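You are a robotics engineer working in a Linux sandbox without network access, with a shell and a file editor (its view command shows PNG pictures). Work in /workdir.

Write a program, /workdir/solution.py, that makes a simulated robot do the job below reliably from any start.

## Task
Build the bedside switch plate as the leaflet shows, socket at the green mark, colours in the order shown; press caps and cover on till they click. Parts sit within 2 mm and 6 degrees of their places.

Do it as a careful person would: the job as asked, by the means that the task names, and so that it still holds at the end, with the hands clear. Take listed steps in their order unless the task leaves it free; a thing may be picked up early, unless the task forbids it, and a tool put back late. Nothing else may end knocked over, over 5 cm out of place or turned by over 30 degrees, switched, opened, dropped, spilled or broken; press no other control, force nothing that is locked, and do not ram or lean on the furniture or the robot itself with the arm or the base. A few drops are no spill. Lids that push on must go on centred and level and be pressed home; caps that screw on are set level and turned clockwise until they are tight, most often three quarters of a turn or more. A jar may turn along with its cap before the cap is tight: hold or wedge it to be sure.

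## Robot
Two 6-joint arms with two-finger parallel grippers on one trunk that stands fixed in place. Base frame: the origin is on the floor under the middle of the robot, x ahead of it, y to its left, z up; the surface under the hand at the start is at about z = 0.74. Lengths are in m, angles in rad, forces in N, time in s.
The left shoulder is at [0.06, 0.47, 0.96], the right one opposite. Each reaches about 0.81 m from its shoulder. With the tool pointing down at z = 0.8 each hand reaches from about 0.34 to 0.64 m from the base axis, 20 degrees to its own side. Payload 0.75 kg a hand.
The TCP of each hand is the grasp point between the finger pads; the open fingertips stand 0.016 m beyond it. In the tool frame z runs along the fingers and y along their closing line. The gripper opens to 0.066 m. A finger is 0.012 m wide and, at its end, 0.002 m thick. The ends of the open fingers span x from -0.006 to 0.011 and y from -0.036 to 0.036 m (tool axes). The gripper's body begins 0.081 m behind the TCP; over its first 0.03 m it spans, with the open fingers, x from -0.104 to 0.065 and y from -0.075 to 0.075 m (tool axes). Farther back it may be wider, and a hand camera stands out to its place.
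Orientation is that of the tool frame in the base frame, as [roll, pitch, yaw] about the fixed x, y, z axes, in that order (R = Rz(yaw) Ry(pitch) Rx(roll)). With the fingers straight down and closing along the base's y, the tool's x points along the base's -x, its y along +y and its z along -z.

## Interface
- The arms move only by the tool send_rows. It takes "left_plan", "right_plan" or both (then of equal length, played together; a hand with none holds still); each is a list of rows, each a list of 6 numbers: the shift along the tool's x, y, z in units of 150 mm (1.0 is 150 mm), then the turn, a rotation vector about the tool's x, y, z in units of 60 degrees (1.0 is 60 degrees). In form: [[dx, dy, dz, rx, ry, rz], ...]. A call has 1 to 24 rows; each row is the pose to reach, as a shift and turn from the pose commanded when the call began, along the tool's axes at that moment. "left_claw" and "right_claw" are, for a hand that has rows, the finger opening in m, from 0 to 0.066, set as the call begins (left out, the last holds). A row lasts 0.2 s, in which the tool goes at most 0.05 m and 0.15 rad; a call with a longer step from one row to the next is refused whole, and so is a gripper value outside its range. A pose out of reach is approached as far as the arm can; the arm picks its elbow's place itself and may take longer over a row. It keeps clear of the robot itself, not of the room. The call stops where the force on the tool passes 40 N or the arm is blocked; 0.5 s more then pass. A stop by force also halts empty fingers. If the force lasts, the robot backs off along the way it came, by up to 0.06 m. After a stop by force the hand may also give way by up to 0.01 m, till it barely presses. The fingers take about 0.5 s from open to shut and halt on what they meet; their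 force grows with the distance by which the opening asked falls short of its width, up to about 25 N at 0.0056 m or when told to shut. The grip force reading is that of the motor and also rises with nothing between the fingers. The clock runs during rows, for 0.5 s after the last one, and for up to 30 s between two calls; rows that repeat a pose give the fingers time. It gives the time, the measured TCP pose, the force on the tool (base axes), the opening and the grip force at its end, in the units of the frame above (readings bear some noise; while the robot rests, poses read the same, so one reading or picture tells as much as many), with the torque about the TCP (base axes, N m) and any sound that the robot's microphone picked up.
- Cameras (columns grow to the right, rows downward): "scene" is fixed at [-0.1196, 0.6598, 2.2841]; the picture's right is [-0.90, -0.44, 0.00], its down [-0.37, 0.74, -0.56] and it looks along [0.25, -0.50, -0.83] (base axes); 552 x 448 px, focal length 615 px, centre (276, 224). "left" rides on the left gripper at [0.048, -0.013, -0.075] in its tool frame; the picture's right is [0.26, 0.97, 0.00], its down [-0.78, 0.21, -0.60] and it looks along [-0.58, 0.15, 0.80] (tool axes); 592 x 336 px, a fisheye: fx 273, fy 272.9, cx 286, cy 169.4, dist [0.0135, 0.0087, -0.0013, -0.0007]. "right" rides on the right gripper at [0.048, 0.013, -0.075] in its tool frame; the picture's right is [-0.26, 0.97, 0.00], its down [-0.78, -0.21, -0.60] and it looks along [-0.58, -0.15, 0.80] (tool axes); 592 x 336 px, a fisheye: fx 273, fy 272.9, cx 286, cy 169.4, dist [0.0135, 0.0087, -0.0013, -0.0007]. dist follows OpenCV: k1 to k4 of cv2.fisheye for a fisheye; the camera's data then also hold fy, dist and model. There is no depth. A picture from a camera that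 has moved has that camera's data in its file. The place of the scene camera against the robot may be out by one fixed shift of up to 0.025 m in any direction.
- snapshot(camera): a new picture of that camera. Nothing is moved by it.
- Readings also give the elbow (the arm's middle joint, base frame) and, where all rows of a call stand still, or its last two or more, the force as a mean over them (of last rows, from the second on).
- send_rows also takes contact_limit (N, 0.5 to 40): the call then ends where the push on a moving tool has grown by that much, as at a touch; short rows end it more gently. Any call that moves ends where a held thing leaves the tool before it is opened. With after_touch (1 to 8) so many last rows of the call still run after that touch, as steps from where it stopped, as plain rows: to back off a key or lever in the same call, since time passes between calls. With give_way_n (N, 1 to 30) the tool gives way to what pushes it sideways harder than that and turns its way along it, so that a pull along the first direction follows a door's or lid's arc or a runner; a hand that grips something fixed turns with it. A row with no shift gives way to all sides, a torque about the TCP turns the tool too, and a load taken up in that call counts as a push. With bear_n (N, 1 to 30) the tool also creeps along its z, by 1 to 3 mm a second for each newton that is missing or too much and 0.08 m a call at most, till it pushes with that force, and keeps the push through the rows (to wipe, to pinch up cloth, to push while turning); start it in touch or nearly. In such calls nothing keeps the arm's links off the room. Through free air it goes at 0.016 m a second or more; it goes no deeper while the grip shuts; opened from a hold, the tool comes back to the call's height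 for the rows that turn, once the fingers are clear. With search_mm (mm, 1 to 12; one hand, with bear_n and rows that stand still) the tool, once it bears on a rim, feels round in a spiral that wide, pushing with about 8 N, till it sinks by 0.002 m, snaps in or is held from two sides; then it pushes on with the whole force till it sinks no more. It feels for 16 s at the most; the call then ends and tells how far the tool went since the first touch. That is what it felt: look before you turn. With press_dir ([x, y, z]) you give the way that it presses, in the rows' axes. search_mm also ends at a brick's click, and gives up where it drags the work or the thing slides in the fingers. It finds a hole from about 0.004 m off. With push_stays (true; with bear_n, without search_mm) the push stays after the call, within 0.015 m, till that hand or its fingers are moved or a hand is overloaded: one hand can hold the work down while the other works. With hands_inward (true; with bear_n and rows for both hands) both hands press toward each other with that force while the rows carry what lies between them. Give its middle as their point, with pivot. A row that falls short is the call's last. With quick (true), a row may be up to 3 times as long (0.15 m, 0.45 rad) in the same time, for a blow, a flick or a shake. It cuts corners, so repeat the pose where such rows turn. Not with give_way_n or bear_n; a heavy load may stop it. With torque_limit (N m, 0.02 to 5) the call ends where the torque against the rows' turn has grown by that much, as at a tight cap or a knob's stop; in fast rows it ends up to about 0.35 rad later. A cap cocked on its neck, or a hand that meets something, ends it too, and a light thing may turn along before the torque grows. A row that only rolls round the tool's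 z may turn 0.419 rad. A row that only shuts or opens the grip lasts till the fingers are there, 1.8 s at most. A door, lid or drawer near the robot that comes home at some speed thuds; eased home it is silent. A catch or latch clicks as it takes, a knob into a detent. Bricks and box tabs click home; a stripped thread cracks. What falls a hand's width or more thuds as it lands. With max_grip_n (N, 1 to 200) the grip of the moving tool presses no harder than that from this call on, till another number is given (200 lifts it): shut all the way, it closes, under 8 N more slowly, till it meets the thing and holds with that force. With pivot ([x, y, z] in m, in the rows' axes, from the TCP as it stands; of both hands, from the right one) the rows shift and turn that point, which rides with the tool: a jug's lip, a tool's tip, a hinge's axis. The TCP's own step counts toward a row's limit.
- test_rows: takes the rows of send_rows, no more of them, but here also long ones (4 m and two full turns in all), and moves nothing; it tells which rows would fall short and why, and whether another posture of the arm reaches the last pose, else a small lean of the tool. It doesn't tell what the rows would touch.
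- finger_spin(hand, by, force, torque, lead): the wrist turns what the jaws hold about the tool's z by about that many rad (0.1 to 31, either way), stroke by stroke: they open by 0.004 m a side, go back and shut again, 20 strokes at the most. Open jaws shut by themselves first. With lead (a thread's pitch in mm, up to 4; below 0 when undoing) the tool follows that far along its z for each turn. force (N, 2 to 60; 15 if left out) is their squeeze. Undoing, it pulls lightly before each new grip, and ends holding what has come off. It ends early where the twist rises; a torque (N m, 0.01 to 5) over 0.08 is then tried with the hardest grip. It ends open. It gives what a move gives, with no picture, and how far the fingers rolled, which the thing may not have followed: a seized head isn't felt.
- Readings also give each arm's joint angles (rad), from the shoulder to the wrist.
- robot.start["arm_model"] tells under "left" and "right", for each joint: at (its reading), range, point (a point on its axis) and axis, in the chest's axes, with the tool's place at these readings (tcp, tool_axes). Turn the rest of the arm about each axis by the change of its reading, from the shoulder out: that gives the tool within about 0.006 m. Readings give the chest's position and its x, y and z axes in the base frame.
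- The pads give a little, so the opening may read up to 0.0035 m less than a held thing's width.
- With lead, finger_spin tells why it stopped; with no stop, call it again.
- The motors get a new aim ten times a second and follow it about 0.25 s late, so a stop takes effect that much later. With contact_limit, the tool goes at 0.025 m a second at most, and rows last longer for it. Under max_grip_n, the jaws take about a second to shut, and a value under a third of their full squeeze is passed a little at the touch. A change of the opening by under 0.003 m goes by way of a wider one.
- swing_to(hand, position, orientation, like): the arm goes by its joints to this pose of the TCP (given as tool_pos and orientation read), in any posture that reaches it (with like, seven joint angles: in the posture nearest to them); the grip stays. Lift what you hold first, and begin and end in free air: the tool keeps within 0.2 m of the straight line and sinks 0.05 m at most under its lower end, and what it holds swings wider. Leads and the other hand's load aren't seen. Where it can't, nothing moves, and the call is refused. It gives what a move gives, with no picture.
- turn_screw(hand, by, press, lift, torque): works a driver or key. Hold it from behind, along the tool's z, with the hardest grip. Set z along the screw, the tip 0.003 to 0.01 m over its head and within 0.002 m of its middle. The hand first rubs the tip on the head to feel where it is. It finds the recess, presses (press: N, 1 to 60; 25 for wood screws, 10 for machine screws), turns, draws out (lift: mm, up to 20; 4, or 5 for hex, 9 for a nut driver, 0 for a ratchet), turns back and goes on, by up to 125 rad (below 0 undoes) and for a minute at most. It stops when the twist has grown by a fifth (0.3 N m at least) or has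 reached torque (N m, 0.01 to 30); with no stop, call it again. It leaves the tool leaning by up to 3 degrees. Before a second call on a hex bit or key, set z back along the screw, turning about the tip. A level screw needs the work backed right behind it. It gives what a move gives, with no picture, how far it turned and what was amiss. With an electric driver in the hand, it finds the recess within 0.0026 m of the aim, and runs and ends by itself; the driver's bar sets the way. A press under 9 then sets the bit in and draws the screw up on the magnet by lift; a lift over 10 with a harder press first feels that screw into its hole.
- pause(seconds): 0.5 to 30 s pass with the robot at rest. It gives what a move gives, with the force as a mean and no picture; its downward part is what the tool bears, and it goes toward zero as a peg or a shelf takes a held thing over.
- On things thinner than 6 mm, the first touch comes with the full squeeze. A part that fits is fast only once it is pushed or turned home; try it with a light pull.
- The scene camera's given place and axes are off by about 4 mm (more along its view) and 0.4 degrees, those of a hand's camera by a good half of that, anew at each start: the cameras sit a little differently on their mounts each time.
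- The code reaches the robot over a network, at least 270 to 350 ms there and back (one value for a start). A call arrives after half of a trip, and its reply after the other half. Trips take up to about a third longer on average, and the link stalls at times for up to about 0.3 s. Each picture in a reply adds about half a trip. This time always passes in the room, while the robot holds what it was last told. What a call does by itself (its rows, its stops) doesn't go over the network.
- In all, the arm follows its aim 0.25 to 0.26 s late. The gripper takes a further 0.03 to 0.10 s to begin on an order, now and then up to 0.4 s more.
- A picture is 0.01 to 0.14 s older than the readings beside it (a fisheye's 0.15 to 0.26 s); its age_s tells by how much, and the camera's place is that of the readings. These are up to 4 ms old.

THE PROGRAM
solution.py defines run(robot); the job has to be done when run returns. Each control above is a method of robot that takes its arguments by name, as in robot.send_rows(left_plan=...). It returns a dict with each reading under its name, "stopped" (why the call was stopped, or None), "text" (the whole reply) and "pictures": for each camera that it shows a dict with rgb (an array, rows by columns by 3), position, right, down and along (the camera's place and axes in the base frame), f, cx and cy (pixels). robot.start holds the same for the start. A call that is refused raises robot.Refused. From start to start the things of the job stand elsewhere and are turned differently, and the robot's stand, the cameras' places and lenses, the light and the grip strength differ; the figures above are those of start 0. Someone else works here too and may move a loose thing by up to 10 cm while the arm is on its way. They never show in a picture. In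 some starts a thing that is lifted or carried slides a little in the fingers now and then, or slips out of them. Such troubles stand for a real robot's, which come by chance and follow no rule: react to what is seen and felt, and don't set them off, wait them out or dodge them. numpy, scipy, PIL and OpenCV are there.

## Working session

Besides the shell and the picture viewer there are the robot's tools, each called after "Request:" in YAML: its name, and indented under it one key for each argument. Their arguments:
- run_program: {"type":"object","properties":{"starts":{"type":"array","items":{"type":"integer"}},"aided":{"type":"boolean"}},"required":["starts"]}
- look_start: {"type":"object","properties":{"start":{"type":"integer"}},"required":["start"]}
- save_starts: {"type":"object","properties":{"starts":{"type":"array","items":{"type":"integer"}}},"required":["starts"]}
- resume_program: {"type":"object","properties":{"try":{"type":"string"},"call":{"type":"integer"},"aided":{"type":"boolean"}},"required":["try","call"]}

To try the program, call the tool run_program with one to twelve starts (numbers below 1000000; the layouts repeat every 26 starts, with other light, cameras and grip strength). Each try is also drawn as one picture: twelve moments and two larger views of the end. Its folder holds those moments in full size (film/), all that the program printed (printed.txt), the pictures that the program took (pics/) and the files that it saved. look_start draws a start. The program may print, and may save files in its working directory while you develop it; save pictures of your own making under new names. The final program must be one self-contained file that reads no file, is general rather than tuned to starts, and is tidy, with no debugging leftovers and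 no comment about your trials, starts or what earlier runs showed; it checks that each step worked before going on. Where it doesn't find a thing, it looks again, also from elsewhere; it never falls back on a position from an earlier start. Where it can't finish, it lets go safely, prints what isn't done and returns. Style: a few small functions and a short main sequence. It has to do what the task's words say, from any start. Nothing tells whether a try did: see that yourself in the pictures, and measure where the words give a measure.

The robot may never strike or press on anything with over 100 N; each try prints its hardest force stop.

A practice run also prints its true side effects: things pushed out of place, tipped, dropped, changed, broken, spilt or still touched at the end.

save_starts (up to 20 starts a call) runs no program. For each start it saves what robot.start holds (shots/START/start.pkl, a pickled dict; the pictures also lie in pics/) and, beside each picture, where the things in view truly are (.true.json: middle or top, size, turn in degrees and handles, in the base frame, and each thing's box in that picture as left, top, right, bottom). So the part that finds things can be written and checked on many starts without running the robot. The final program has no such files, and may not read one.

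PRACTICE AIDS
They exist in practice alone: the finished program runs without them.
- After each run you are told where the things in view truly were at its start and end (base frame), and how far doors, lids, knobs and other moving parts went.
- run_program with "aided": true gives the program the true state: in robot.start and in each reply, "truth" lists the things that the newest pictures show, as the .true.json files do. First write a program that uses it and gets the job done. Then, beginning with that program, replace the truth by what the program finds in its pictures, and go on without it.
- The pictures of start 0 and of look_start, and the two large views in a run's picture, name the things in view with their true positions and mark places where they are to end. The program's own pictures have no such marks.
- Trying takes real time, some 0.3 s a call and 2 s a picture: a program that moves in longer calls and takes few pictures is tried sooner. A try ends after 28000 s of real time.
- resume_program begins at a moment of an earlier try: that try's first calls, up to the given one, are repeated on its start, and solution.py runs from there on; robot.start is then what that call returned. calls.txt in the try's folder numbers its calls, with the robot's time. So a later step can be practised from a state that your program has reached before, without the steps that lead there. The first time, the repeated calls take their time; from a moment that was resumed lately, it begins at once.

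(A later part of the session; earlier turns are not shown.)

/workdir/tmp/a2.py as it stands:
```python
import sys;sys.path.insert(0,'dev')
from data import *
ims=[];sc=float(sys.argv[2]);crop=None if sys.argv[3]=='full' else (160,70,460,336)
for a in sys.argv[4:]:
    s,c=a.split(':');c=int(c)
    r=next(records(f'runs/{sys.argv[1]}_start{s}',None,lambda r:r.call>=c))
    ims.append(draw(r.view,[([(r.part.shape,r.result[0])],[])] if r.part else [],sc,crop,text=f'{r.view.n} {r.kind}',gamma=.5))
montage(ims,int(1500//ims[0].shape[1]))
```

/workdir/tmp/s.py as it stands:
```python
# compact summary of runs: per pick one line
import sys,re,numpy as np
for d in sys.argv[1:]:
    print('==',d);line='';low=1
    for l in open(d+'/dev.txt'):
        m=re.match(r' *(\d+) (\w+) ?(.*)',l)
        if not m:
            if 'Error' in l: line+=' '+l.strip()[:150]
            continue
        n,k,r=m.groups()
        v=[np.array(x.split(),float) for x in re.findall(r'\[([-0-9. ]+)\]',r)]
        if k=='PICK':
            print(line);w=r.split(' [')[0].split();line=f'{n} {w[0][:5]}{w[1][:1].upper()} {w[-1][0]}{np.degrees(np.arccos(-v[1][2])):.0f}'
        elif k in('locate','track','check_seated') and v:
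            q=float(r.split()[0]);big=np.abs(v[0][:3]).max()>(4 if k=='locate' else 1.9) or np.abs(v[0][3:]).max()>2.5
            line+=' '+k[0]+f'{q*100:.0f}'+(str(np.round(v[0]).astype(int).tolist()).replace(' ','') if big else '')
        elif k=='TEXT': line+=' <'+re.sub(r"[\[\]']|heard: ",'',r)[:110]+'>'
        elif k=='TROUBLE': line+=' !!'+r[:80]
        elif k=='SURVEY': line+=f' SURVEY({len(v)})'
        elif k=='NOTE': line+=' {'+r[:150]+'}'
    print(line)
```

Request:
run_program:
  starts: [20,21,22,23,24,25,139,165,191,159,110,119]

```text
start 20: the program ran to its end; ended at 2254 s after 1011 calls; force stops 0; side effects: none; picture: runs/026_start20/film.png
truly, at the start (base frame, m): grid frame middle [0.311, -0.055, 0.754], turned -100.0 degrees; wide socket module middle [0.607, 0.106, 0.757], turned -116.0 degrees; pilot lamp module middle [0.519, 0.0, 0.757], turned -109.0 degrees; switch module middle [0.431, 0.02, 0.757], turned -90.0 degrees; switch module middle [0.459, 0.089, 0.757], turned -96.0 degrees; switch module middle [0.41, 0.135, 0.757], turned -107.0 degrees; switch module middle [0.298, 0.154, 0.757], turned -106.0 degrees; switch module middle [0.586, 0.181, 0.757], turned -70.0 degrees; socket face middle [0.516, -0.457, 0.746], turned -67.0 degrees; orange lens middle [0.433, -0.444, 0.746], turned -79.0 degrees; red rocker middle [0.439, -0.543, 0.746], turned -119.0 degrees; black rocker middle [0.53, -0.397, 0.746], turned -84.0 degrees; white rocker middle [0.279, -0.49, 0.746], turned -91.0 degrees; blue rocker middle [0.538, -0.531, 0.746], turned -85.0 degrees; black rocker middle [0.449, -0.383, 0.746], turned -78.0 degrees; cover plate middle [0.316, -0.331, 0.757], turned -84.0 degrees
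truly, at the end (base frame, m): grid frame middle [0.485, -0.19, 0.794], turned -90.0 degrees; pilot lamp module middle [0.484, -0.267, 0.79], turned -90.0 degrees; switch module middle [0.485, -0.156, 0.79], turned -90.0 degrees; switch module middle [0.483, -0.201, 0.805], turned -88.0 degrees; switch module middle [0.508, -0.178, 0.818], turned -95.0 degrees; socket face middle [0.486, -0.123, 0.805], turned -90.0 degrees; orange lens middle [0.484, -0.267, 0.805], turned -90.0 degrees; red rocker middle [0.485, -0.156, 0.805], turned -90.0 degrees; black rocker middle [0.523, -0.179, 0.82], turned -95.0 degrees; white rocker middle [0.492, -0.201, 0.817], turned -88.0 degrees; blue rocker middle [0.485, -0.223, 0.805], turned -90.0 degrees; black rocker middle [0.484, -0.245, 0.805], turned -90.0 degrees; cover plate middle [0.574, -0.184, 0.753], turned -92.0 degrees; blue dispenser pump head middle [0.405, 0.32, 0.896], slid to -0.0 (shut 0.0, open 0.011); blue dispenser pump middle [0.405, 0.325, 0.811], turned -90.0 degrees; frame rest middle [0.317, -0.33, 0.746], turned -84.0 degrees
truly, parts that move: blue dispenser pump head slides from 0 (shut) to 11 (open) mm: -0 at the start, -0 to -0 on the way, -0 at the end; black dispenser pump head slides from 0 (shut) to 11 (open) mm: -0 at the start, -0 to -0 on the way, -0 at the end; green dispenser pump head slides from 0 (shut) to 11 (open) mm: -0 at the start, -0 to -0 on the way, -0 at the end
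Not fitted: cover plate (the hand is blocked).

start 21: the program ran to its end; ended at 1010 s after 509 calls; force stops 0; side effects: none; picture: runs/026_start21/film.png
truly, at the start (base frame, m): grid frame middle [0.286, -0.035, 0.754], turned -88.0 degrees; wide socket module middle [0.607, -0.005, 0.757], turned -81.0 degrees; pilot lamp module middle [0.46, -0.01, 0.757], turned -76.0 degrees; switch module middle [0.383, -0.003, 0.757], turned -92.0 degrees; switch module middle [0.508, 0.09, 0.757], turned -126.0 degrees; switch module middle [0.388, 0.07, 0.757], turned -73.0 degrees; switch module middle [0.292, 0.137, 0.757], turned -110.0 degrees; switch module middle [0.54, 0.184, 0.757], turned -93.0 degrees; socket face middle [0.527, -0.487, 0.746], turned -99.0 degrees; orange lens middle [0.45, -0.451, 0.746], turned -82.0 degrees; red rocker middle [0.404, -0.527, 0.746], turned -130.0 degrees; black rocker middle [0.551, -0.399, 0.746], turned -74.0 degrees; white rocker middle [0.294, -0.508, 0.746], turned -110.0 degrees; blue rocker middle [0.498, -0.558, 0.746], turned -92.0 degrees; black rocker middle [0.419, -0.392, 0.746], turned -123.0 degrees; cover plate middle [0.312, -0.328, 0.757], turned -89.0 degrees
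truly, at the end (base frame, m): grid frame middle [0.485, -0.19, 0.794], turned -90.0 degrees; wide socket module middle [0.485, -0.123, 0.79], turned -90.0 degrees; pilot lamp module middle [0.484, -0.267, 0.79], turned -90.0 degrees; switch module middle [0.484, -0.178, 0.79], turned -90.0 degrees; switch module middle [0.484, -0.2, 0.79], turned -90.0 degrees; switch module middle [0.484, -0.223, 0.79], turned -90.0 degrees; switch module middle [0.484, -0.245, 0.79], turned -90.0 degrees; switch module middle [0.484, -0.156, 0.79], turned -90.0 degrees; socket face middle [0.485, -0.123, 0.805], turned -90.0 degrees; orange lens middle [0.484, -0.267, 0.805], turned -90.0 degrees; red rocker middle [0.484, -0.156, 0.805], turned -91.0 degrees; black rocker middle [0.484, -0.178, 0.805], turned -90.0 degrees; white rocker middle [0.484, -0.2, 0.805], turned -90.0 degrees; blue rocker middle [0.484, -0.223, 0.805], turned -90.0 degrees; black rocker middle [0.484, -0.245, 0.805], turned -90.0 degrees; cover plate middle [0.485, -0.19, 0.802], turned -90.0 degrees
truly, parts that move: blue dispenser pump head slides from 0 (shut) to 11 (open) mm: -0 at the start, -0 to -0 on the way, -0 at the end

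start 22: the program ran to its end; ended at 1047 s after 537 calls; force stops 0; side effects: none; picture: runs/026_start22/film.png
truly, at the start (base frame, m): grid frame middle [0.297, -0.064, 0.754], turned -90.0 degrees; wide socket module middle [0.506, 0.099, 0.757], turned -96.0 degrees; pilot lamp module middle [0.542, -0.006, 0.757], turned -99.0 degrees; switch module middle [0.437, -0.014, 0.757], turned -96.0 degrees; switch module middle [0.409, 0.077, 0.757], turned -78.0 degrees; switch module middle [0.438, 0.128, 0.757], turned -83.0 degrees; switch module middle [0.318, 0.105, 0.757], turned -76.0 degrees; switch module middle [0.504, 0.187, 0.757], turned -92.0 degrees; socket face middle [0.636, -0.394, 0.746], turned -94.0 degrees; orange lens middle [0.441, -0.453, 0.746], turned -111.0 degrees; red rocker middle [0.432, -0.541, 0.746], turned -93.0 degrees; black rocker middle [0.519, -0.422, 0.746], turned -95.0 degrees; white rocker middle [0.37, -0.482, 0.746], turned -128.0 degrees; blue rocker middle [0.638, -0.543, 0.746], turned -100.0 degrees; black rocker middle [0.425, -0.402, 0.746], turned -77.0 degrees; cover plate middle [0.315, -0.324, 0.757], turned -90.0 degrees
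truly, at the end (base frame, m): grid frame middle [0.485, -0.189, 0.794], turned -90.0 degrees; pilot lamp module middle [0.484, -0.267, 0.79], turned -90.0 degrees; switch module middle [0.484, -0.2, 0.79], turned -90.0 degrees; switch module middle [0.484, -0.245, 0.79], turned -90.0 degrees; switch module middle [0.485, -0.178, 0.79], turned -90.0 degrees; switch module middle [0.484, -0.222, 0.79], turned -90.0 degrees; socket face middle [0.485, -0.123, 0.805], turned -90.0 degrees; orange lens middle [0.484, -0.267, 0.805], turned -90.0 degrees; red rocker middle [0.484, -0.156, 0.805], turned -90.0 degrees; black rocker middle [0.485, -0.178, 0.805], turned -90.0 degrees; white rocker middle [0.484, -0.2, 0.805], turned -89.0 degrees; blue rocker middle [0.484, -0.222, 0.805], turned -90.0 degrees; black rocker middle [0.484, -0.245, 0.805], turned -90.0 degrees; cover plate middle [0.485, -0.19, 0.802], turned -90.0 degrees; blue dispenser pump head middle [0.405, 0.32, 0.896], slid to -0.0 (shut 0.0, open 0.011); blue dispenser pump middle [0.405, 0.325, 0.811], turned -90.0 degrees
truly, parts that move: blue dispenser pump head slides from 0 (shut) to 11 (open) mm: -0 at the start, -0 to -0 on the way, -0 at the end

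start 23: the program ran to its end; ended at 1086 s after 550 calls; force stops 0; side effects: none; picture: runs/026_start23/film.png
truly, at the start (base frame, m): grid frame middle [0.33, -0.039, 0.754], turned -91.0 degrees; wide socket module middle [0.578, 0.123, 0.757], turned -60.0 degrees; pilot lamp module middle [0.557, 0.049, 0.757], turned -91.0 degrees; switch module middle [0.425, -0.004, 0.757], turned -103.0 degrees; switch module middle [0.481, 0.078, 0.757], turned -82.0 degrees; switch module middle [0.437, 0.167, 0.757], turned -80.0 degrees; switch module middle [0.319, 0.135, 0.757], turned -76.0 degrees; switch module middle [0.614, 0.189, 0.757], turned -55.0 degrees; socket face middle [0.569, -0.459, 0.746], turned -102.0 degrees; orange lens middle [0.436, -0.454, 0.746], turned -127.0 degrees; red rocker middle [0.445, -0.533, 0.746], turned -75.0 degrees; black rocker middle [0.489, -0.387, 0.746], turned -111.0 degrees; white rocker middle [0.372, -0.509, 0.746], turned -94.0 degrees; blue rocker middle [0.616, -0.528, 0.746], turned -76.0 degrees; black rocker middle [0.421, -0.369, 0.746], turned -104.0 degrees; cover plate middle [0.297, -0.32, 0.757], turned -88.0 degrees
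truly, at the end (base frame, m): grid frame middle [0.485, -0.189, 0.794], turned -90.0 degrees; pilot lamp module middle [0.486, -0.267, 0.79], turned -90.0 degrees; switch module middle [0.485, -0.178, 0.79], turned -90.0 degrees; switch module middle [0.486, -0.245, 0.79], turned -90.0 degrees; switch module middle [0.485, -0.223, 0.79], turned -90.0 degrees; switch module middle [0.486, -0.2, 0.79], turned -90.0 degrees; socket face middle [0.485, -0.123, 0.805], turned -90.0 degrees; orange lens middle [0.486, -0.267, 0.805], turned -90.0 degrees; red rocker middle [0.485, -0.156, 0.805], turned -90.0 degrees; black rocker middle [0.485, -0.178, 0.805], turned -90.0 degrees; white rocker middle [0.486, -0.2, 0.805], turned -90.0 degrees; blue rocker middle [0.485, -0.223, 0.805], turned -90.0 degrees; black rocker middle [0.486, -0.245, 0.805], turned -90.0 degrees; cover plate middle [0.485, -0.19, 0.802], turned -90.0 degrees; blue dispenser pump head middle [0.405, 0.32, 0.896], slid to -0.0 (shut 0.0, open 0.011); blue dispenser pump middle [0.405, 0.325, 0.811], turned -90.0 degrees
truly, parts that move: blue dispenser pump head slides from 0 (shut) to 11 (open) mm: -0 at the start, -0 to -0 on the way, -0 at the end

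start 24: the program ran to its end; ended at 1057 s after 515 calls; force stops 0; side effects: none; picture: runs/026_start24/film.png
truly, at the start (base frame, m): grid frame middle [0.304, -0.038, 0.754], turned -93.0 degrees; wide socket module middle [0.6, 0.041, 0.757], turned -83.0 degrees; pilot lamp module middle [0.49, 0.044, 0.757], turned -73.0 degrees; switch module middle [0.421, 0.028, 0.757], turned -92.0 degrees; switch module middle [0.503, 0.096, 0.757], turned -113.0 degrees; switch module middle [0.405, 0.112, 0.757], turned -89.0 degrees; switch module middle [0.286, 0.136, 0.757], turned -66.0 degrees; switch module middle [0.617, 0.131, 0.757], turned -64.0 degrees; socket face middle [0.512, -0.478, 0.746], turned -106.0 degrees; orange lens middle [0.406, -0.457, 0.746], turned -67.0 degrees; red rocker middle [0.425, -0.519, 0.746], turned -79.0 degrees; black rocker middle [0.544, -0.397, 0.746], turned -101.0 degrees; white rocker middle [0.358, -0.515, 0.746], turned -98.0 degrees; blue rocker middle [0.445, -0.574, 0.746], turned -95.0 degrees; black rocker middle [0.428, -0.385, 0.746], turned -83.0 degrees; cover plate middle [0.309, -0.313, 0.757], turned -94.0 degrees
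truly, at the end (base frame, m): grid frame middle [0.484, -0.19, 0.794], turned -90.0 degrees; wide socket module middle [0.484, -0.123, 0.79], turned -90.0 degrees; pilot lamp module middle [0.484, -0.267, 0.79], turned -90.0 degrees; switch module middle [0.484, -0.156, 0.79], turned -90.0 degrees; switch module middle [0.484, -0.2, 0.79], turned -90.0 degrees; switch module middle [0.484, -0.223, 0.79], turned -90.0 degrees; switch module middle [0.484, -0.245, 0.79], turned -90.0 degrees; switch module middle [0.484, -0.178, 0.79], turned -90.0 degrees; socket face middle [0.484, -0.123, 0.805], turned -90.0 degrees; orange lens middle [0.484, -0.267, 0.805], turned -90.0 degrees; red rocker middle [0.484, -0.156, 0.805], turned -90.0 degrees; black rocker middle [0.484, -0.245, 0.805], turned -90.0 degrees; white rocker middle [0.484, -0.2, 0.805], turned -90.0 degrees; blue rocker middle [0.484, -0.223, 0.805], turned -90.0 degrees; black rocker middle [0.484, -0.178, 0.805], turned -90.0 degrees; cover plate middle [0.485, -0.19, 0.802], turned -90.0 degrees
truly, parts that move: blue dispenser pump head slides from 0 (shut) to 11 (open) mm: -0 at the start, -0 to -0 on the way, -0 at the end

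start 25: the program ran to its end; ended at 1009 s after 514 calls; force stops 0; side effects: none; picture: runs/026_start25/film.png
truly, at the start (base frame, m): grid frame middle [0.292, -0.069, 0.754], turned -86.0 degrees; wide socket module middle [0.589, -0.037, 0.757], turned -85.0 degrees; pilot lamp module middle [0.459, 0.004, 0.757], turned -71.0 degrees; switch module middle [0.393, 0.024, 0.757], turned -99.0 degrees; switch module middle [0.452, 0.081, 0.757], turned -108.0 degrees; switch module middle [0.527, 0.091, 0.757], turned -83.0 degrees; switch module middle [0.308, 0.14, 0.757], turned -58.0 degrees; switch module middle [0.519, 0.181, 0.757], turned -117.0 degrees; socket face middle [0.637, -0.387, 0.746], turned -125.0 degrees; orange lens middle [0.478, -0.465, 0.746], turned -67.0 degrees; red rocker middle [0.405, -0.505, 0.746], turned -105.0 degrees; black rocker middle [0.544, -0.412, 0.746], turned -103.0 degrees; white rocker middle [0.331, -0.492, 0.746], turned -80.0 degrees; blue rocker middle [0.482, -0.534, 0.746], turned -90.0 degrees; black rocker middle [0.454, -0.373, 0.746], turned -88.0 degrees; cover plate middle [0.315, -0.329, 0.757], turned -86.0 degrees
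truly, at the end (base frame, m): pilot lamp module middle [0.484, -0.267, 0.79], turned -90.0 degrees; switch module middle [0.484, -0.245, 0.79], turned -90.0 degrees; socket face middle [0.484, -0.123, 0.805], turned -90.0 degrees; orange lens middle [0.484, -0.267, 0.805], turned -90.0 degrees; red rocker middle [0.484, -0.156, 0.805], turned -90.0 degrees; black rocker middle [0.484, -0.245, 0.805], turned -90.0 degrees; white rocker middle [0.484, -0.201, 0.805], turned -90.0 degrees; blue rocker middle [0.484, -0.223, 0.805], turned -91.0 degrees; black rocker middle [0.484, -0.178, 0.805], turned -90.0 degrees; cover plate middle [0.485, -0.19, 0.802], turned -90.0 degrees; blue dispenser pump head middle [0.405, 0.32, 0.896], slid to -0.0 (shut 0.0, open 0.011); blue dispenser pump middle [0.405, 0.325, 0.811], turned -90.0 degrees; brass thumb nut middle [0.295, 0.32, 0.747], turned 90.0 degrees; frame rest middle [0.315, -0.329, 0.746], turned -86.0 degrees; black dispenser pump head middle [0.475, 0.32, 0.896], slid to -0.0 (shut 0.0, open 0.011); brass thumb nut middle [0.295, 0.39, 0.747], turned 90.0 degrees
truly, parts that move: blue dispenser pump head slides from 0 (shut) to 11 (open) mm: -0 at the start, -0 to -0 on the way, -0 at the end; black dispenser pump head slides from 0 (shut) to 11 (open) mm: -0 at the start, -0 to -0 on the way, -0 at the end

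start 139: the program ran to its end; ended at 1158 s after 547 calls; force stops 0; side effects: none; picture: runs/026_start139/film.png
truly, at the start (base frame, m): grid frame middle [0.302, -0.027, 0.754], turned -83.0 degrees; wide socket module middle [0.627, -0.011, 0.757], turned -116.0 degrees; pilot lamp module middle [0.547, -0.009, 0.757], turned -83.0 degrees; switch module middle [0.424, -0.003, 0.757], turned -85.0 degrees; switch module middle [0.424, 0.076, 0.757], turned -66.0 degrees; switch module middle [0.432, 0.168, 0.757], turned -121.0 degrees; switch module middle [0.311, 0.147, 0.757], turned -74.0 degrees; switch module middle [0.63, 0.14, 0.757], turned -102.0 degrees; socket face middle [0.515, -0.473, 0.746], turned -67.0 degrees; orange lens middle [0.405, -0.465, 0.746], turned -79.0 degrees; red rocker middle [0.449, -0.562, 0.746], turned -76.0 degrees; black rocker middle [0.542, -0.409, 0.746], turned -95.0 degrees; white rocker middle [0.27, -0.496, 0.746], turned -92.0 degrees; blue rocker middle [0.382, -0.529, 0.746], turned -120.0 degrees; black rocker middle [0.437, -0.361, 0.746], turned -103.0 degrees; cover plate middle [0.308, -0.321, 0.757], turned -88.0 degrees
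truly, at the end (base frame, m): pilot lamp module middle [0.486, -0.267, 0.79], turned -91.0 degrees; switch module middle [0.486, -0.245, 0.79], turned -90.0 degrees; socket face middle [0.485, -0.123, 0.805], turned -90.0 degrees; orange lens middle [0.486, -0.267, 0.805], turned -91.0 degrees; red rocker middle [0.485, -0.156, 0.805], turned -90.0 degrees; black rocker middle [0.485, -0.178, 0.805], turned -90.0 degrees; white rocker middle [0.485, -0.2, 0.805], turned -90.0 degrees; blue rocker middle [0.485, -0.223, 0.805], turned -90.0 degrees; black rocker middle [0.486, -0.245, 0.805], turned -90.0 degrees; cover plate middle [0.485, -0.19, 0.802], turned -90.0 degrees; blue dispenser pump head middle [0.405, 0.32, 0.896], slid to -0.0 (shut 0.0, open 0.011); blue dispenser pump middle [0.405, 0.325, 0.811], turned -90.0 degrees; brass thumb nut middle [0.295, 0.32, 0.747], turned 90.0 degrees; frame rest middle [0.308, -0.321, 0.746], turned -88.0 degrees; black dispenser pump head middle [0.475, 0.32, 0.896], slid to -0.0 (shut 0.0, open 0.011); brass thumb nut middle [0.295, 0.39, 0.747], turned 90.0 degrees
truly, parts that move: blue dispenser pump head slides from 0 (shut) to 11 (open) mm: -0 at the start, -0 to -0 on the way, -0 at the end; black dispenser pump head slides from 0 (shut) to 11 (open) mm: -0 at the start, -0 to -0 on the way, -0 at the end

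start 165: the program ran to its end; ended at 629 s after 233 calls; force stops 0; side effects: none; picture: runs/026_start165/film.png
truly, at the start (base frame, m): grid frame middle [0.302, -0.027, 0.754], turned -83.0 degrees; wide socket module middle [0.627, -0.011, 0.757], turned -116.0 degrees; pilot lamp module middle [0.547, -0.009, 0.757], turned -83.0 degrees; switch module middle [0.424, -0.003, 0.757], turned -85.0 degrees; switch module middle [0.424, 0.076, 0.757], turned -66.0 degrees; switch module middle [0.432, 0.168, 0.757], turned -121.0 degrees; switch module middle [0.311, 0.147, 0.757], turned -74.0 degrees; switch module middle [0.63, 0.14, 0.757], turned -102.0 degrees; socket face middle [0.515, -0.473, 0.746], turned -67.0 degrees; orange lens middle [0.405, -0.465, 0.746], turned -79.0 degrees; red rocker middle [0.449, -0.562, 0.746], turned -76.0 degrees; black rocker middle [0.542, -0.409, 0.746], turned -95.0 degrees; white rocker middle [0.27, -0.496, 0.746], turned -92.0 degrees; blue rocker middle [0.382, -0.529, 0.746], turned -120.0 degrees; black rocker middle [0.437, -0.361, 0.746], turned -103.0 degrees; cover plate middle [0.308, -0.321, 0.757], turned -88.0 degrees
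truly, at the end (base frame, m): grid frame middle [0.485, -0.19, 0.794], turned -90.0 degrees; wide socket module middle [0.486, -0.123, 0.79], turned -90.0 degrees; pilot lamp module middle [0.556, -0.005, 0.757], turned -82.0 degrees; switch module middle [0.424, -0.003, 0.757], turned -85.0 degrees; switch module middle [0.424, 0.076, 0.757], turned -66.0 degrees; switch module middle [0.432, 0.168, 0.757], turned -121.0 degrees; switch module middle [0.311, 0.147, 0.757], turned -74.0 degrees; switch module middle [0.718, 0.132, 0.757], turned -102.0 degrees; socket face middle [0.515, -0.473, 0.746], turned -67.0 degrees; orange lens middle [0.405, -0.465, 0.746], turned -79.0 degrees; red rocker middle [0.449, -0.562, 0.746], turned -76.0 degrees; black rocker middle [0.542, -0.409, 0.746], turned -95.0 degrees; white rocker middle [0.27, -0.496, 0.746], turned -92.0 degrees; blue rocker middle [0.382, -0.529, 0.746], turned -120.0 degrees; black rocker middle [0.437, -0.361, 0.746], turned -103.0 degrees; cover plate middle [0.308, -0.321, 0.757], turned -88.0 degrees
Not fitted: switch module, switch module, switch module, switch module, switch module, lamp module, socket face, red rocker, black rocker, white rocker, blue rocker, black rocker, orange lens, cover plate (out of the left arm's reach).

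start 191: the program ran to its end; ended at 1117 s after 520 calls; force stops 0; side effects: none; picture: runs/026_start191/film.png
truly, at the start (base frame, m): grid frame middle [0.302, -0.027, 0.754], turned -83.0 degrees; wide socket module middle [0.627, -0.011, 0.757], turned -116.0 degrees; pilot lamp module middle [0.547, -0.009, 0.757], turned -83.0 degrees; switch module middle [0.424, -0.003, 0.757], turned -85.0 degrees; switch module middle [0.424, 0.076, 0.757], turned -66.0 degrees; switch module middle [0.432, 0.168, 0.757], turned -121.0 degrees; switch module middle [0.311, 0.147, 0.757], turned -74.0 degrees; switch module middle [0.63, 0.14, 0.757], turned -102.0 degrees; socket face middle [0.515, -0.473, 0.746], turned -67.0 degrees; orange lens middle [0.405, -0.465, 0.746], turned -79.0 degrees; red rocker middle [0.449, -0.562, 0.746], turned -76.0 degrees; black rocker middle [0.542, -0.409, 0.746], turned -95.0 degrees; white rocker middle [0.27, -0.496, 0.746], turned -92.0 degrees; blue rocker middle [0.382, -0.529, 0.746], turned -120.0 degrees; black rocker middle [0.437, -0.361, 0.746], turned -103.0 degrees; cover plate middle [0.308, -0.321, 0.757], turned -88.0 degrees
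truly, at the end (base frame, m): grid frame middle [0.484, -0.19, 0.794], turned -90.0 degrees; pilot lamp module middle [0.484, -0.267, 0.79], turned -90.0 degrees; switch module middle [0.484, -0.245, 0.79], turned -90.0 degrees; socket face middle [0.484, -0.123, 0.805], turned -90.0 degrees; orange lens middle [0.484, -0.267, 0.805], turned -90.0 degrees; red rocker middle [0.484, -0.156, 0.805], turned -90.0 degrees; black rocker middle [0.484, -0.179, 0.805], turned -90.0 degrees; white rocker middle [0.484, -0.201, 0.805], turned -90.0 degrees; blue rocker middle [0.484, -0.223, 0.805], turned -90.0 degrees; black rocker middle [0.484, -0.245, 0.805], turned -90.0 degrees; cover plate middle [0.485, -0.19, 0.802], turned -90.0 degrees; blue dispenser pump head middle [0.405, 0.32, 0.896], slid to -0.0 (shut 0.0, open 0.011); blue dispenser pump middle [0.405, 0.325, 0.811], turned -90.0 degrees; brass thumb nut middle [0.295, 0.32, 0.747], turned 90.0 degrees; frame rest middle [0.308, -0.321, 0.746], turned -88.0 degrees; brass thumb nut middle [0.295, 0.39, 0.747], turned 90.0 degrees
truly, parts that move: blue dispenser pump head slides from 0 (shut) to 11 (open) mm: -0 at the start, -0 to -0 on the way, -0 at the end

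start 159: the program ran to its end; ended at 2263 s after 947 calls; force stops 0; side effects: sw cover on the floor; picture: runs/026_start159/film.png
truly, at the start (base frame, m): grid frame middle [0.348, -0.03, 0.754], turned -83.0 degrees; wide socket module middle [0.647, 0.037, 0.757], turned -100.0 degrees; pilot lamp module middle [0.566, 0.025, 0.757], turned -66.0 degrees; switch module middle [0.473, 0.023, 0.757], turned -97.0 degrees; switch module middle [0.575, 0.09, 0.757], turned -104.0 degrees; switch module middle [0.491, 0.117, 0.757], turned -64.0 degrees; switch module middle [0.419, 0.164, 0.757], turned -90.0 degrees; switch module middle [0.541, 0.182, 0.757], turned -88.0 degrees; socket face middle [0.551, -0.466, 0.746], turned -67.0 degrees; orange lens middle [0.449, -0.444, 0.746], turned -81.0 degrees; red rocker middle [0.417, -0.543, 0.746], turned -86.0 degrees; black rocker middle [0.563, -0.372, 0.746], turned -86.0 degrees; white rocker middle [0.333, -0.483, 0.746], turned -83.0 degrees; blue rocker middle [0.516, -0.572, 0.746], turned -110.0 degrees; black rocker middle [0.449, -0.403, 0.746], turned -90.0 degrees; cover plate middle [0.34, -0.329, 0.757], turned -93.0 degrees
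truly, at the end (base frame, m): grid frame middle [0.535, -0.19, 0.794], turned -90.0 degrees; wide socket module middle [0.534, -0.122, 0.79], turned -90.0 degrees; pilot lamp module middle [0.535, -0.267, 0.79], turned -90.0 degrees; socket face middle [0.534, -0.122, 0.805], turned -90.0 degrees; orange lens middle [0.535, -0.267, 0.805], turned -90.0 degrees; red rocker middle [0.534, -0.156, 0.805], turned -89.0 degrees; black rocker middle [0.534, -0.178, 0.805], turned -90.0 degrees; white rocker middle [0.534, -0.2, 0.805], turned -90.0 degrees; blue rocker middle [0.535, -0.223, 0.805], turned -90.0 degrees; black rocker middle [0.535, -0.245, 0.805], turned -90.0 degrees; cover plate middle [0.118, -0.448, 0.005], turned -108.0 degrees; frame rest middle [0.34, -0.329, 0.746], turned -93.0 degrees; black dispenser pump head middle [0.525, 0.32, 0.896], slid to -0.0 (shut 0.0, open 0.011); black dispenser pump middle [0.525, 0.325, 0.811], turned -90.0 degrees; pump rack middle [0.525, 0.325, 0.798], turned -90.0 degrees; green dispenser pump head middle [0.595, 0.32, 0.896], slid to -0.0 (shut 0.0, open 0.011)
truly, parts that move: blue dispenser pump head slides from 0 (shut) to 11 (open) mm: -0 at the start, -0 to -0 on the way, -0 at the end; black dispenser pump head slides from 0 (shut) to 11 (open) mm: -0 at the start, -0 to -0 on the way, -0 at the end; green dispenser pump head slides from 0 (shut) to 11 (open) mm: -0 at the start, -0 to -0 on the way, -0 at the end
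Not fitted: cover plate (no hand reaches the cover plate).

start 110: the program ran to its end; ended at 1069 s after 521 calls; force stops 0; side effects: none; picture: runs/026_start110/film.png
truly, at the start (base frame, m): grid frame middle [0.306, -0.027, 0.754], turned -96.0 degrees; wide socket module middle [0.575, 0.078, 0.757], turned -75.0 degrees; pilot lamp module middle [0.515, -0.003, 0.757], turned -84.0 degrees; switch module middle [0.432, 0.023, 0.757], turned -102.0 degrees; switch module middle [0.411, 0.082, 0.757], turned -124.0 degrees; switch module middle [0.502, 0.097, 0.757], turned -74.0 degrees; switch module middle [0.393, 0.168, 0.757], turned -76.0 degrees; switch module middle [0.471, 0.175, 0.757], turned -117.0 degrees; socket face middle [0.499, -0.485, 0.746], turned -88.0 degrees; orange lens middle [0.457, -0.435, 0.746], turned -95.0 degrees; red rocker middle [0.428, -0.56, 0.746], turned -104.0 degrees; black rocker middle [0.5, -0.393, 0.746], turned -90.0 degrees; white rocker middle [0.396, -0.495, 0.746], turned -85.0 degrees; blue rocker middle [0.638, -0.476, 0.746], turned -107.0 degrees; black rocker middle [0.425, -0.39, 0.746], turned -94.0 degrees; cover plate middle [0.323, -0.345, 0.757], turned -91.0 degrees
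truly, at the end (base frame, m): grid frame middle [0.485, -0.19, 0.794], turned -90.0 degrees; wide socket module middle [0.484, -0.122, 0.79], turned -90.0 degrees; pilot lamp module middle [0.484, -0.267, 0.79], turned -90.0 degrees; switch module middle [0.484, -0.245, 0.79], turned -90.0 degrees; switch module middle [0.484, -0.2, 0.79], turned -90.0 degrees; switch module middle [0.484, -0.223, 0.79], turned -90.0 degrees; switch module middle [0.484, -0.178, 0.79], turned -90.0 degrees; socket face middle [0.484, -0.122, 0.805], turned -90.0 degrees; orange lens middle [0.484, -0.267, 0.805], turned -90.0 degrees; red rocker middle [0.484, -0.156, 0.805], turned -90.0 degrees; black rocker middle [0.484, -0.245, 0.805], turned -90.0 degrees; white rocker middle [0.484, -0.2, 0.805], turned -90.0 degrees; blue rocker middle [0.484, -0.223, 0.805], turned -90.0 degrees; black rocker middle [0.484, -0.178, 0.805], turned -90.0 degrees; cover plate middle [0.485, -0.19, 0.802], turned -90.0 degrees; blue dispenser pump head middle [0.405, 0.32, 0.896], slid to -0.0 (shut 0.0, open 0.011)
truly, parts that move: blue dispenser pump head slides from 0 (shut) to 11 (open) mm: -0 at the start, -0 to -0 on the way, -0 at the end

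start 119: the program ran to its end; ended at 998 s after 505 calls; force stops 0; side effects: none; picture: runs/026_start119/film.png
truly, at the start (base frame, m): grid frame middle [0.293, -0.068, 0.754], turned -96.0 degrees; wide socket module middle [0.599, 0.109, 0.757], turned -99.0 degrees; pilot lamp module middle [0.532, -0.003, 0.757], turned -93.0 degrees; switch module middle [0.439, -0.019, 0.757], turned -101.0 degrees; switch module middle [0.385, 0.074, 0.757], turned -84.0 degrees; switch module middle [0.426, 0.141, 0.757], turned -72.0 degrees; switch module middle [0.404, 0.193, 0.757], turned -92.0 degrees; switch module middle [0.511, 0.126, 0.757], turned -98.0 degrees; socket face middle [0.612, -0.49, 0.746], turned -94.0 degrees; orange lens middle [0.533, -0.47, 0.746], turned -83.0 degrees; red rocker middle [0.417, -0.525, 0.746], turned -81.0 degrees; black rocker middle [0.541, -0.387, 0.746], turned -82.0 degrees; white rocker middle [0.425, -0.464, 0.746], turned -70.0 degrees; blue rocker middle [0.531, -0.521, 0.746], turned -108.0 degrees; black rocker middle [0.433, -0.384, 0.746], turned -72.0 degrees; cover plate middle [0.318, -0.348, 0.757], turned -93.0 degrees
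truly, at the end (base frame, m): grid frame middle [0.485, -0.19, 0.794], turned -90.0 degrees; pilot lamp module middle [0.484, -0.267, 0.79], turned -90.0 degrees; switch module middle [0.484, -0.245, 0.79], turned -90.0 degrees; switch module middle [0.485, -0.223, 0.79], turned -90.0 degrees; switch module middle [0.484, -0.2, 0.79], turned -90.0 degrees; socket face middle [0.484, -0.123, 0.805], turned -90.0 degrees; orange lens middle [0.484, -0.267, 0.805], turned -90.0 degrees; red rocker middle [0.484, -0.156, 0.805], turned -90.0 degrees; black rocker middle [0.484, -0.178, 0.805], turned -90.0 degrees; white rocker middle [0.484, -0.2, 0.805], turned -90.0 degrees; blue rocker middle [0.485, -0.223, 0.805], turned -90.0 degrees; black rocker middle [0.484, -0.245, 0.805], turned -90.0 degrees; cover plate middle [0.485, -0.19, 0.802], turned -90.0 degrees; blue dispenser pump head middle [0.405, 0.32, 0.896], slid to -0.0 (shut 0.0, open 0.011); blue dispenser pump middle [0.405, 0.325, 0.811], turned -90.0 degrees; brass thumb nut middle [0.295, 0.32, 0.747], turned 90.0 degrees
truly, parts that move: blue dispenser pump head slides from 0 (shut) to 11 (open) mm: -0 at the start, -0 to -0 on the way, -0 at the end; black dispenser pump head slides from 0 (shut) to 11 (open) mm: -0 at the start, -0 to -0 on the way, -0 at the end; green dispenser pump head slides from 0 (shut) to 11 (open) mm: -0 at the start, -0 to -0 on the way, -0 at the end
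```

```bash
cd /workdir; cp solution.py tmp/sol_026.py; python3 tmp/s.py runs/026_* | cut -c1-300 | grep -E '==|!!|pop|(t[0-9]+.*){9}' | head -70
```

```text
== runs/026_start110
== runs/026_start119
== runs/026_start139
109 sockeM r0 !!it is not where it was seen l32[16,-25,0,0,0,6] {recover} SURVEY(15)
== runs/026_start159
516 coverP r0 l86 l91 t94 <thud, thud, stopped in row 9 (right hand): the held thing left the tool; the commanded pose is now the measure> !!the right arm stopped: stopped in row 9 (right hand): the held thing left the to {recover} SURVEY(0) SURVEY(0) SURVEY(0) SURVEY(1)
603 coverP r55 !!it is not where it was seen l40[2,-5,3,-13,0,1] {recover} SURVEY(0) SURVEY(0) SURVEY(0) SURVEY(0) SURVEY(0) !!it is nowhere to be seen {recover} SURVEY(0) SURVEY(0) SURVEY(0) SURVEY(1)
779 coverP r55 l46[-9,4,-12,-6,0,0] l44[-1,2,4,-5,-2,0] !!the fingers did not close on it {recover}
789 coverP r28 !!it is not where it was seen l49[-163,-89,46,-26,1,4] {recover} SURVEY(0) SURVEY(0) SURVEY(0) SURVEY(1) !!no hand reaches the cover plate {recover} SURVEY(0) SURVEY(0) SURVEY(0) SURVEY(1) !!no hand reaches the cover plate
== runs/026_start165
137 switcM l30 !!it is not where it was seen l44[-7,34,1,0,0,9] {recover}
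143 switcM l40 l44[2,10,-1,0,0,7] !!it is not where it was seen l29 {recover} SURVEY(13) SURVEY(14)
170 switcM l55 !!it is not where it was seen l61[5,33,1,0,-1,0] {recover} !!no hand reaches the switch module {recover} SURVEY(13) SURVEY(14)
198 switcM l55 !!it is not where it was seen l56[6,35,1,0,0,0] {recover} !!no hand reaches the switch module {recover} SURVEY(13) SURVEY(14)
226 switcM l55 l65[6,10,2,0,0,0] l58 !!out of the left arm's reach
== runs/026_start191
== runs/026_start20
480 coverP r0 l84 l88 t90 t86 t88 t80 c61[-8,2,-1,0,0,0] c61[-8,4,-3,0,0,0] c60[-4,3,-1,0,0,0] {p9:0:0} !!it does not go down {recover} c61[8,1,4,-1,0,-1] c63[6,9,10,-14,3,2] c65[8,8,11,-13,3,2] c66[6,8,10,-13,3,3] c65[6,7,10,-13,3,1] c66[7,7,10,-12,3,2] c67[7,7,10,-13,3,2] SURVEY(1)
578 coverP r15 l77 l75 t80 t89 t88 t84 t86 t85 t88 t82 t88 t85 t88 t81 t84 t82 t82 t83 t88 t82 t84 t82 t86 t83 !!it does not go in {recover} t91
649 coverP r0 l84 l88 t92 t87 t85 t85 c78[-3,2,13,-2,-1,2] c78[5,2,13,-2,0,2] c78[-11,2,13,-4,-3,2] c74[0,4,12,-3,0,3] c81[1,-1,14,-2,0,0] c74[-14,0,13,-5,-5,2] c80[1,0,14,-3,0,1] !!it does not lie in its place {recover} c70[2,-3,13,2,0,0] c83[1,1,14,3,0,0] c79[-1,1,13,4,0,0] c81[0,0,14,4,0,0] c72[1
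777 coverP r4 l82 l87 t91 t83 t88 t85 c78[-2,4,13,-2,0,0] c71[1,-3,14,3,0,-1] c76[0,2,13,6,1,-2] c78[-2,2,13,8,1,-1] c71[-4,2,14,14,0,-1] c68[-3,2,14,16,0,-1] c70[-5,2,14,18,-1,-1] !!it does not lie in its place {recover} c64[-10,-1,14,21,-4,-1] c65[5,0,10,23,-1,-1] c62[-1,-2,10,11,0,-1] c65[-2,-1,-
974 coverP l3 <"left hand out of reach, approached as far as the arm can: row 3 (row 3: the arm would meet the robots body; s> !!the left arm stopped: out of reach {recover} SURVEY(0) SURVEY(1)
1001 coverP r45 l52[5,3,3,-3,-2,0] l56[0,2,2,4,1,1] !!the hand is blocked
== runs/026_start21
474 coverP r0 l80 l88 t94 t83 t89 t82 c89 <snap> <pop> {p9:1:0} <snap> {p13:1:0}
== runs/026_start22
76 sockeM l15 !!it is not where it was seen l36[-32,-8,-2,0,0,171] {recover} SURVEY(15)
== runs/026_start23
147 switcM r30 l60 l64 t68 t75 !!the right hand does not reach it {recover}
== runs/026_start24
287 lampM l15 !!it is not where it was seen l26[-16,-25,0,0,0,-90] {recover} SURVEY(9)
== runs/026_start25
```

```bash
cd /workdir && python3 tmp/c3.py 026_start20 488 530 | cut -c1-150; python3 tmp/c3.py 026_start159 516 530 | cut -c1-150; grep -n 'SHEET' runs/026_start{20,165,159}/dev.txt;  python3 tmp/a2.py 026 1.25 full 20:493 20:500 20:508 20:516 21:494 159:524
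```

```text
488 track 0.90 [-0.2 0.5 -0.0 0.3 -0.1 -0.2]
489 mv(2 -31 76) miss(2 -2 -5) F[-16 -9 -2]
490 track 0.86 [-0.4 0.0 0.3 -0.3 -0.1 -0.0]
491 mv(2 -31 58) miss(0 0 -1) F[3 0 4]
492 track 0.88 [-0.7 -0.6 -0.2 -0.2 -0.2 0.1]
493 mv(2 -31 50) miss(0 0 -1) F[1 1 3]
494 track 0.80 [0.1 0.3 -0.1 -0.0 -0.0 -0.1]
495 mv(2 -31 39) miss(0 0 -0) F[5 3 5]
496 mv(-2 -35 39) miss(0 0 -2) F[16 8 -5]
497 mv(-1 -35 37) miss(0 0 -1) F[12 7 -0]
499 mv(-1 -32 66) miss(1 -1 -2) F[-1 0 -9]
500 mv(1 -44 87) miss(0 -1 1) F[14 9 -2]
501 check_seated 0.61 [-8.1 2.1 -1.1 -0.2 0.0 0.0]
502 mv(-147 -3 55) miss(-0 -0 2) F[-0 -0 3]
504 mv(-147 -3 20) miss(1 -0 -0) F[4 3 4]
505 mv(-125 -3 20) miss(-0 -0 2) F[19 19 -3]
506 mv(-147 -3 55) miss(-0 -1 3) F[1 -0 -7]
507 mv(1 -44 87) miss(0 -1 -0) F[14 10 -3]
508 check_seated 0.61 [-7.6 3.6 -2.9 0.0 0.0 -0.1]
509 mv(-146 -3 55) miss(1 -0 1) F[-18 -16 -1]
511 mv(-146 -3 20) miss(1 -1 -1) F[4 3 4]
512 mv(-124 -3 20) miss(-1 0 3) F[20 18 -4]
513 mv(-146 -3 55) miss(-1 1 5) F[-2 -2 -6]
514 mv(1 -44 87) miss(1 -1 0) F[12 7 -2]
515 check_seated 0.60 [-4.2 3.2 -1.4 -0.3 0.1 -0.1]
516 mv(-2 -1 49) miss(2 5 8) F[-12 -9 8]
517 mv(-2 -1 18) miss(-2 6 17) F[8 2 23]
518 mv(-2 -1 51) miss(-0 1 1) F[6 3 -5] | NOTE p9:0:0 | TROUBLE it does not go down | NOTE recover
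520 mv(-3 -0 87) miss(0 -0 -1) F[1 1 -7]
522 mv(1 -44 87) miss(-1 -0 1) F[14 10 -2]
523 check_seated 0.61 [7.9 1.4 4.5 -0.6 -0.5 -0.7]
524 mv(144 1 55) miss(-2 2 2) F[-0 0 4]
526 mv(144 1 20) miss(-0 1 -1) F[2 0 5]
527 mv(122 0 20) miss(7 4 2) F[-13 -10 4]
528 mv(144 1 55) miss(-1 0 0) F[-0 0 -6]
529 mv(1 -44 87) miss(-1 -0 0) F[-12 -9 -1]
530 check_seated 0.63 [5.6 9.0 9.8 -13.8 2.7 2.1]
516 mv(74 44 55) miss(-0 -0 0) F[-2 -1 -8] | NOTE p9:1:0 | PICK cover plate right [333 -324 752 -0 -0 -95] z [0.001 -0.001 -
517 mv(129 -186 27) miss(-2 1 -1) F[11 6 -5]
518 locate 0.86 [0.8 -1.5 0.8 -0.3 0.1 0.2]
519 mv(129 -187 -7) miss(-1 1 1) F[3 3 6]
520 locate 0.91 [0.0 -0.1 -0.1 0.1 0.0 -0.1]
521 mv(129 -187 -27) miss(-0 1 1) F[3 1 5]
523 mv(129 -187 -15) miss(-0 1 -1) F[-2 -1 -11]
524 track 0.94 [-0.4 -0.7 0.6 0.3 0.1 0.1]
525 TEXT ['heard: thud, thud', 'stopped in row 9 (right hand): the he | TROUBLE the right arm stopped: stopped in row 9 (right hand): the
527 NOTE recover
529 mv(107 -149 73) miss(-0 1 7) F[12 7 -2]
runs/026_start20/dev.txt:13:  13 SHEET [49 115 -6]
runs/026_start165/dev.txt:13:  13 SHEET [115 127 6]
runs/026_start159/dev.txt:13:  13 SHEET [80 129 -4]
```

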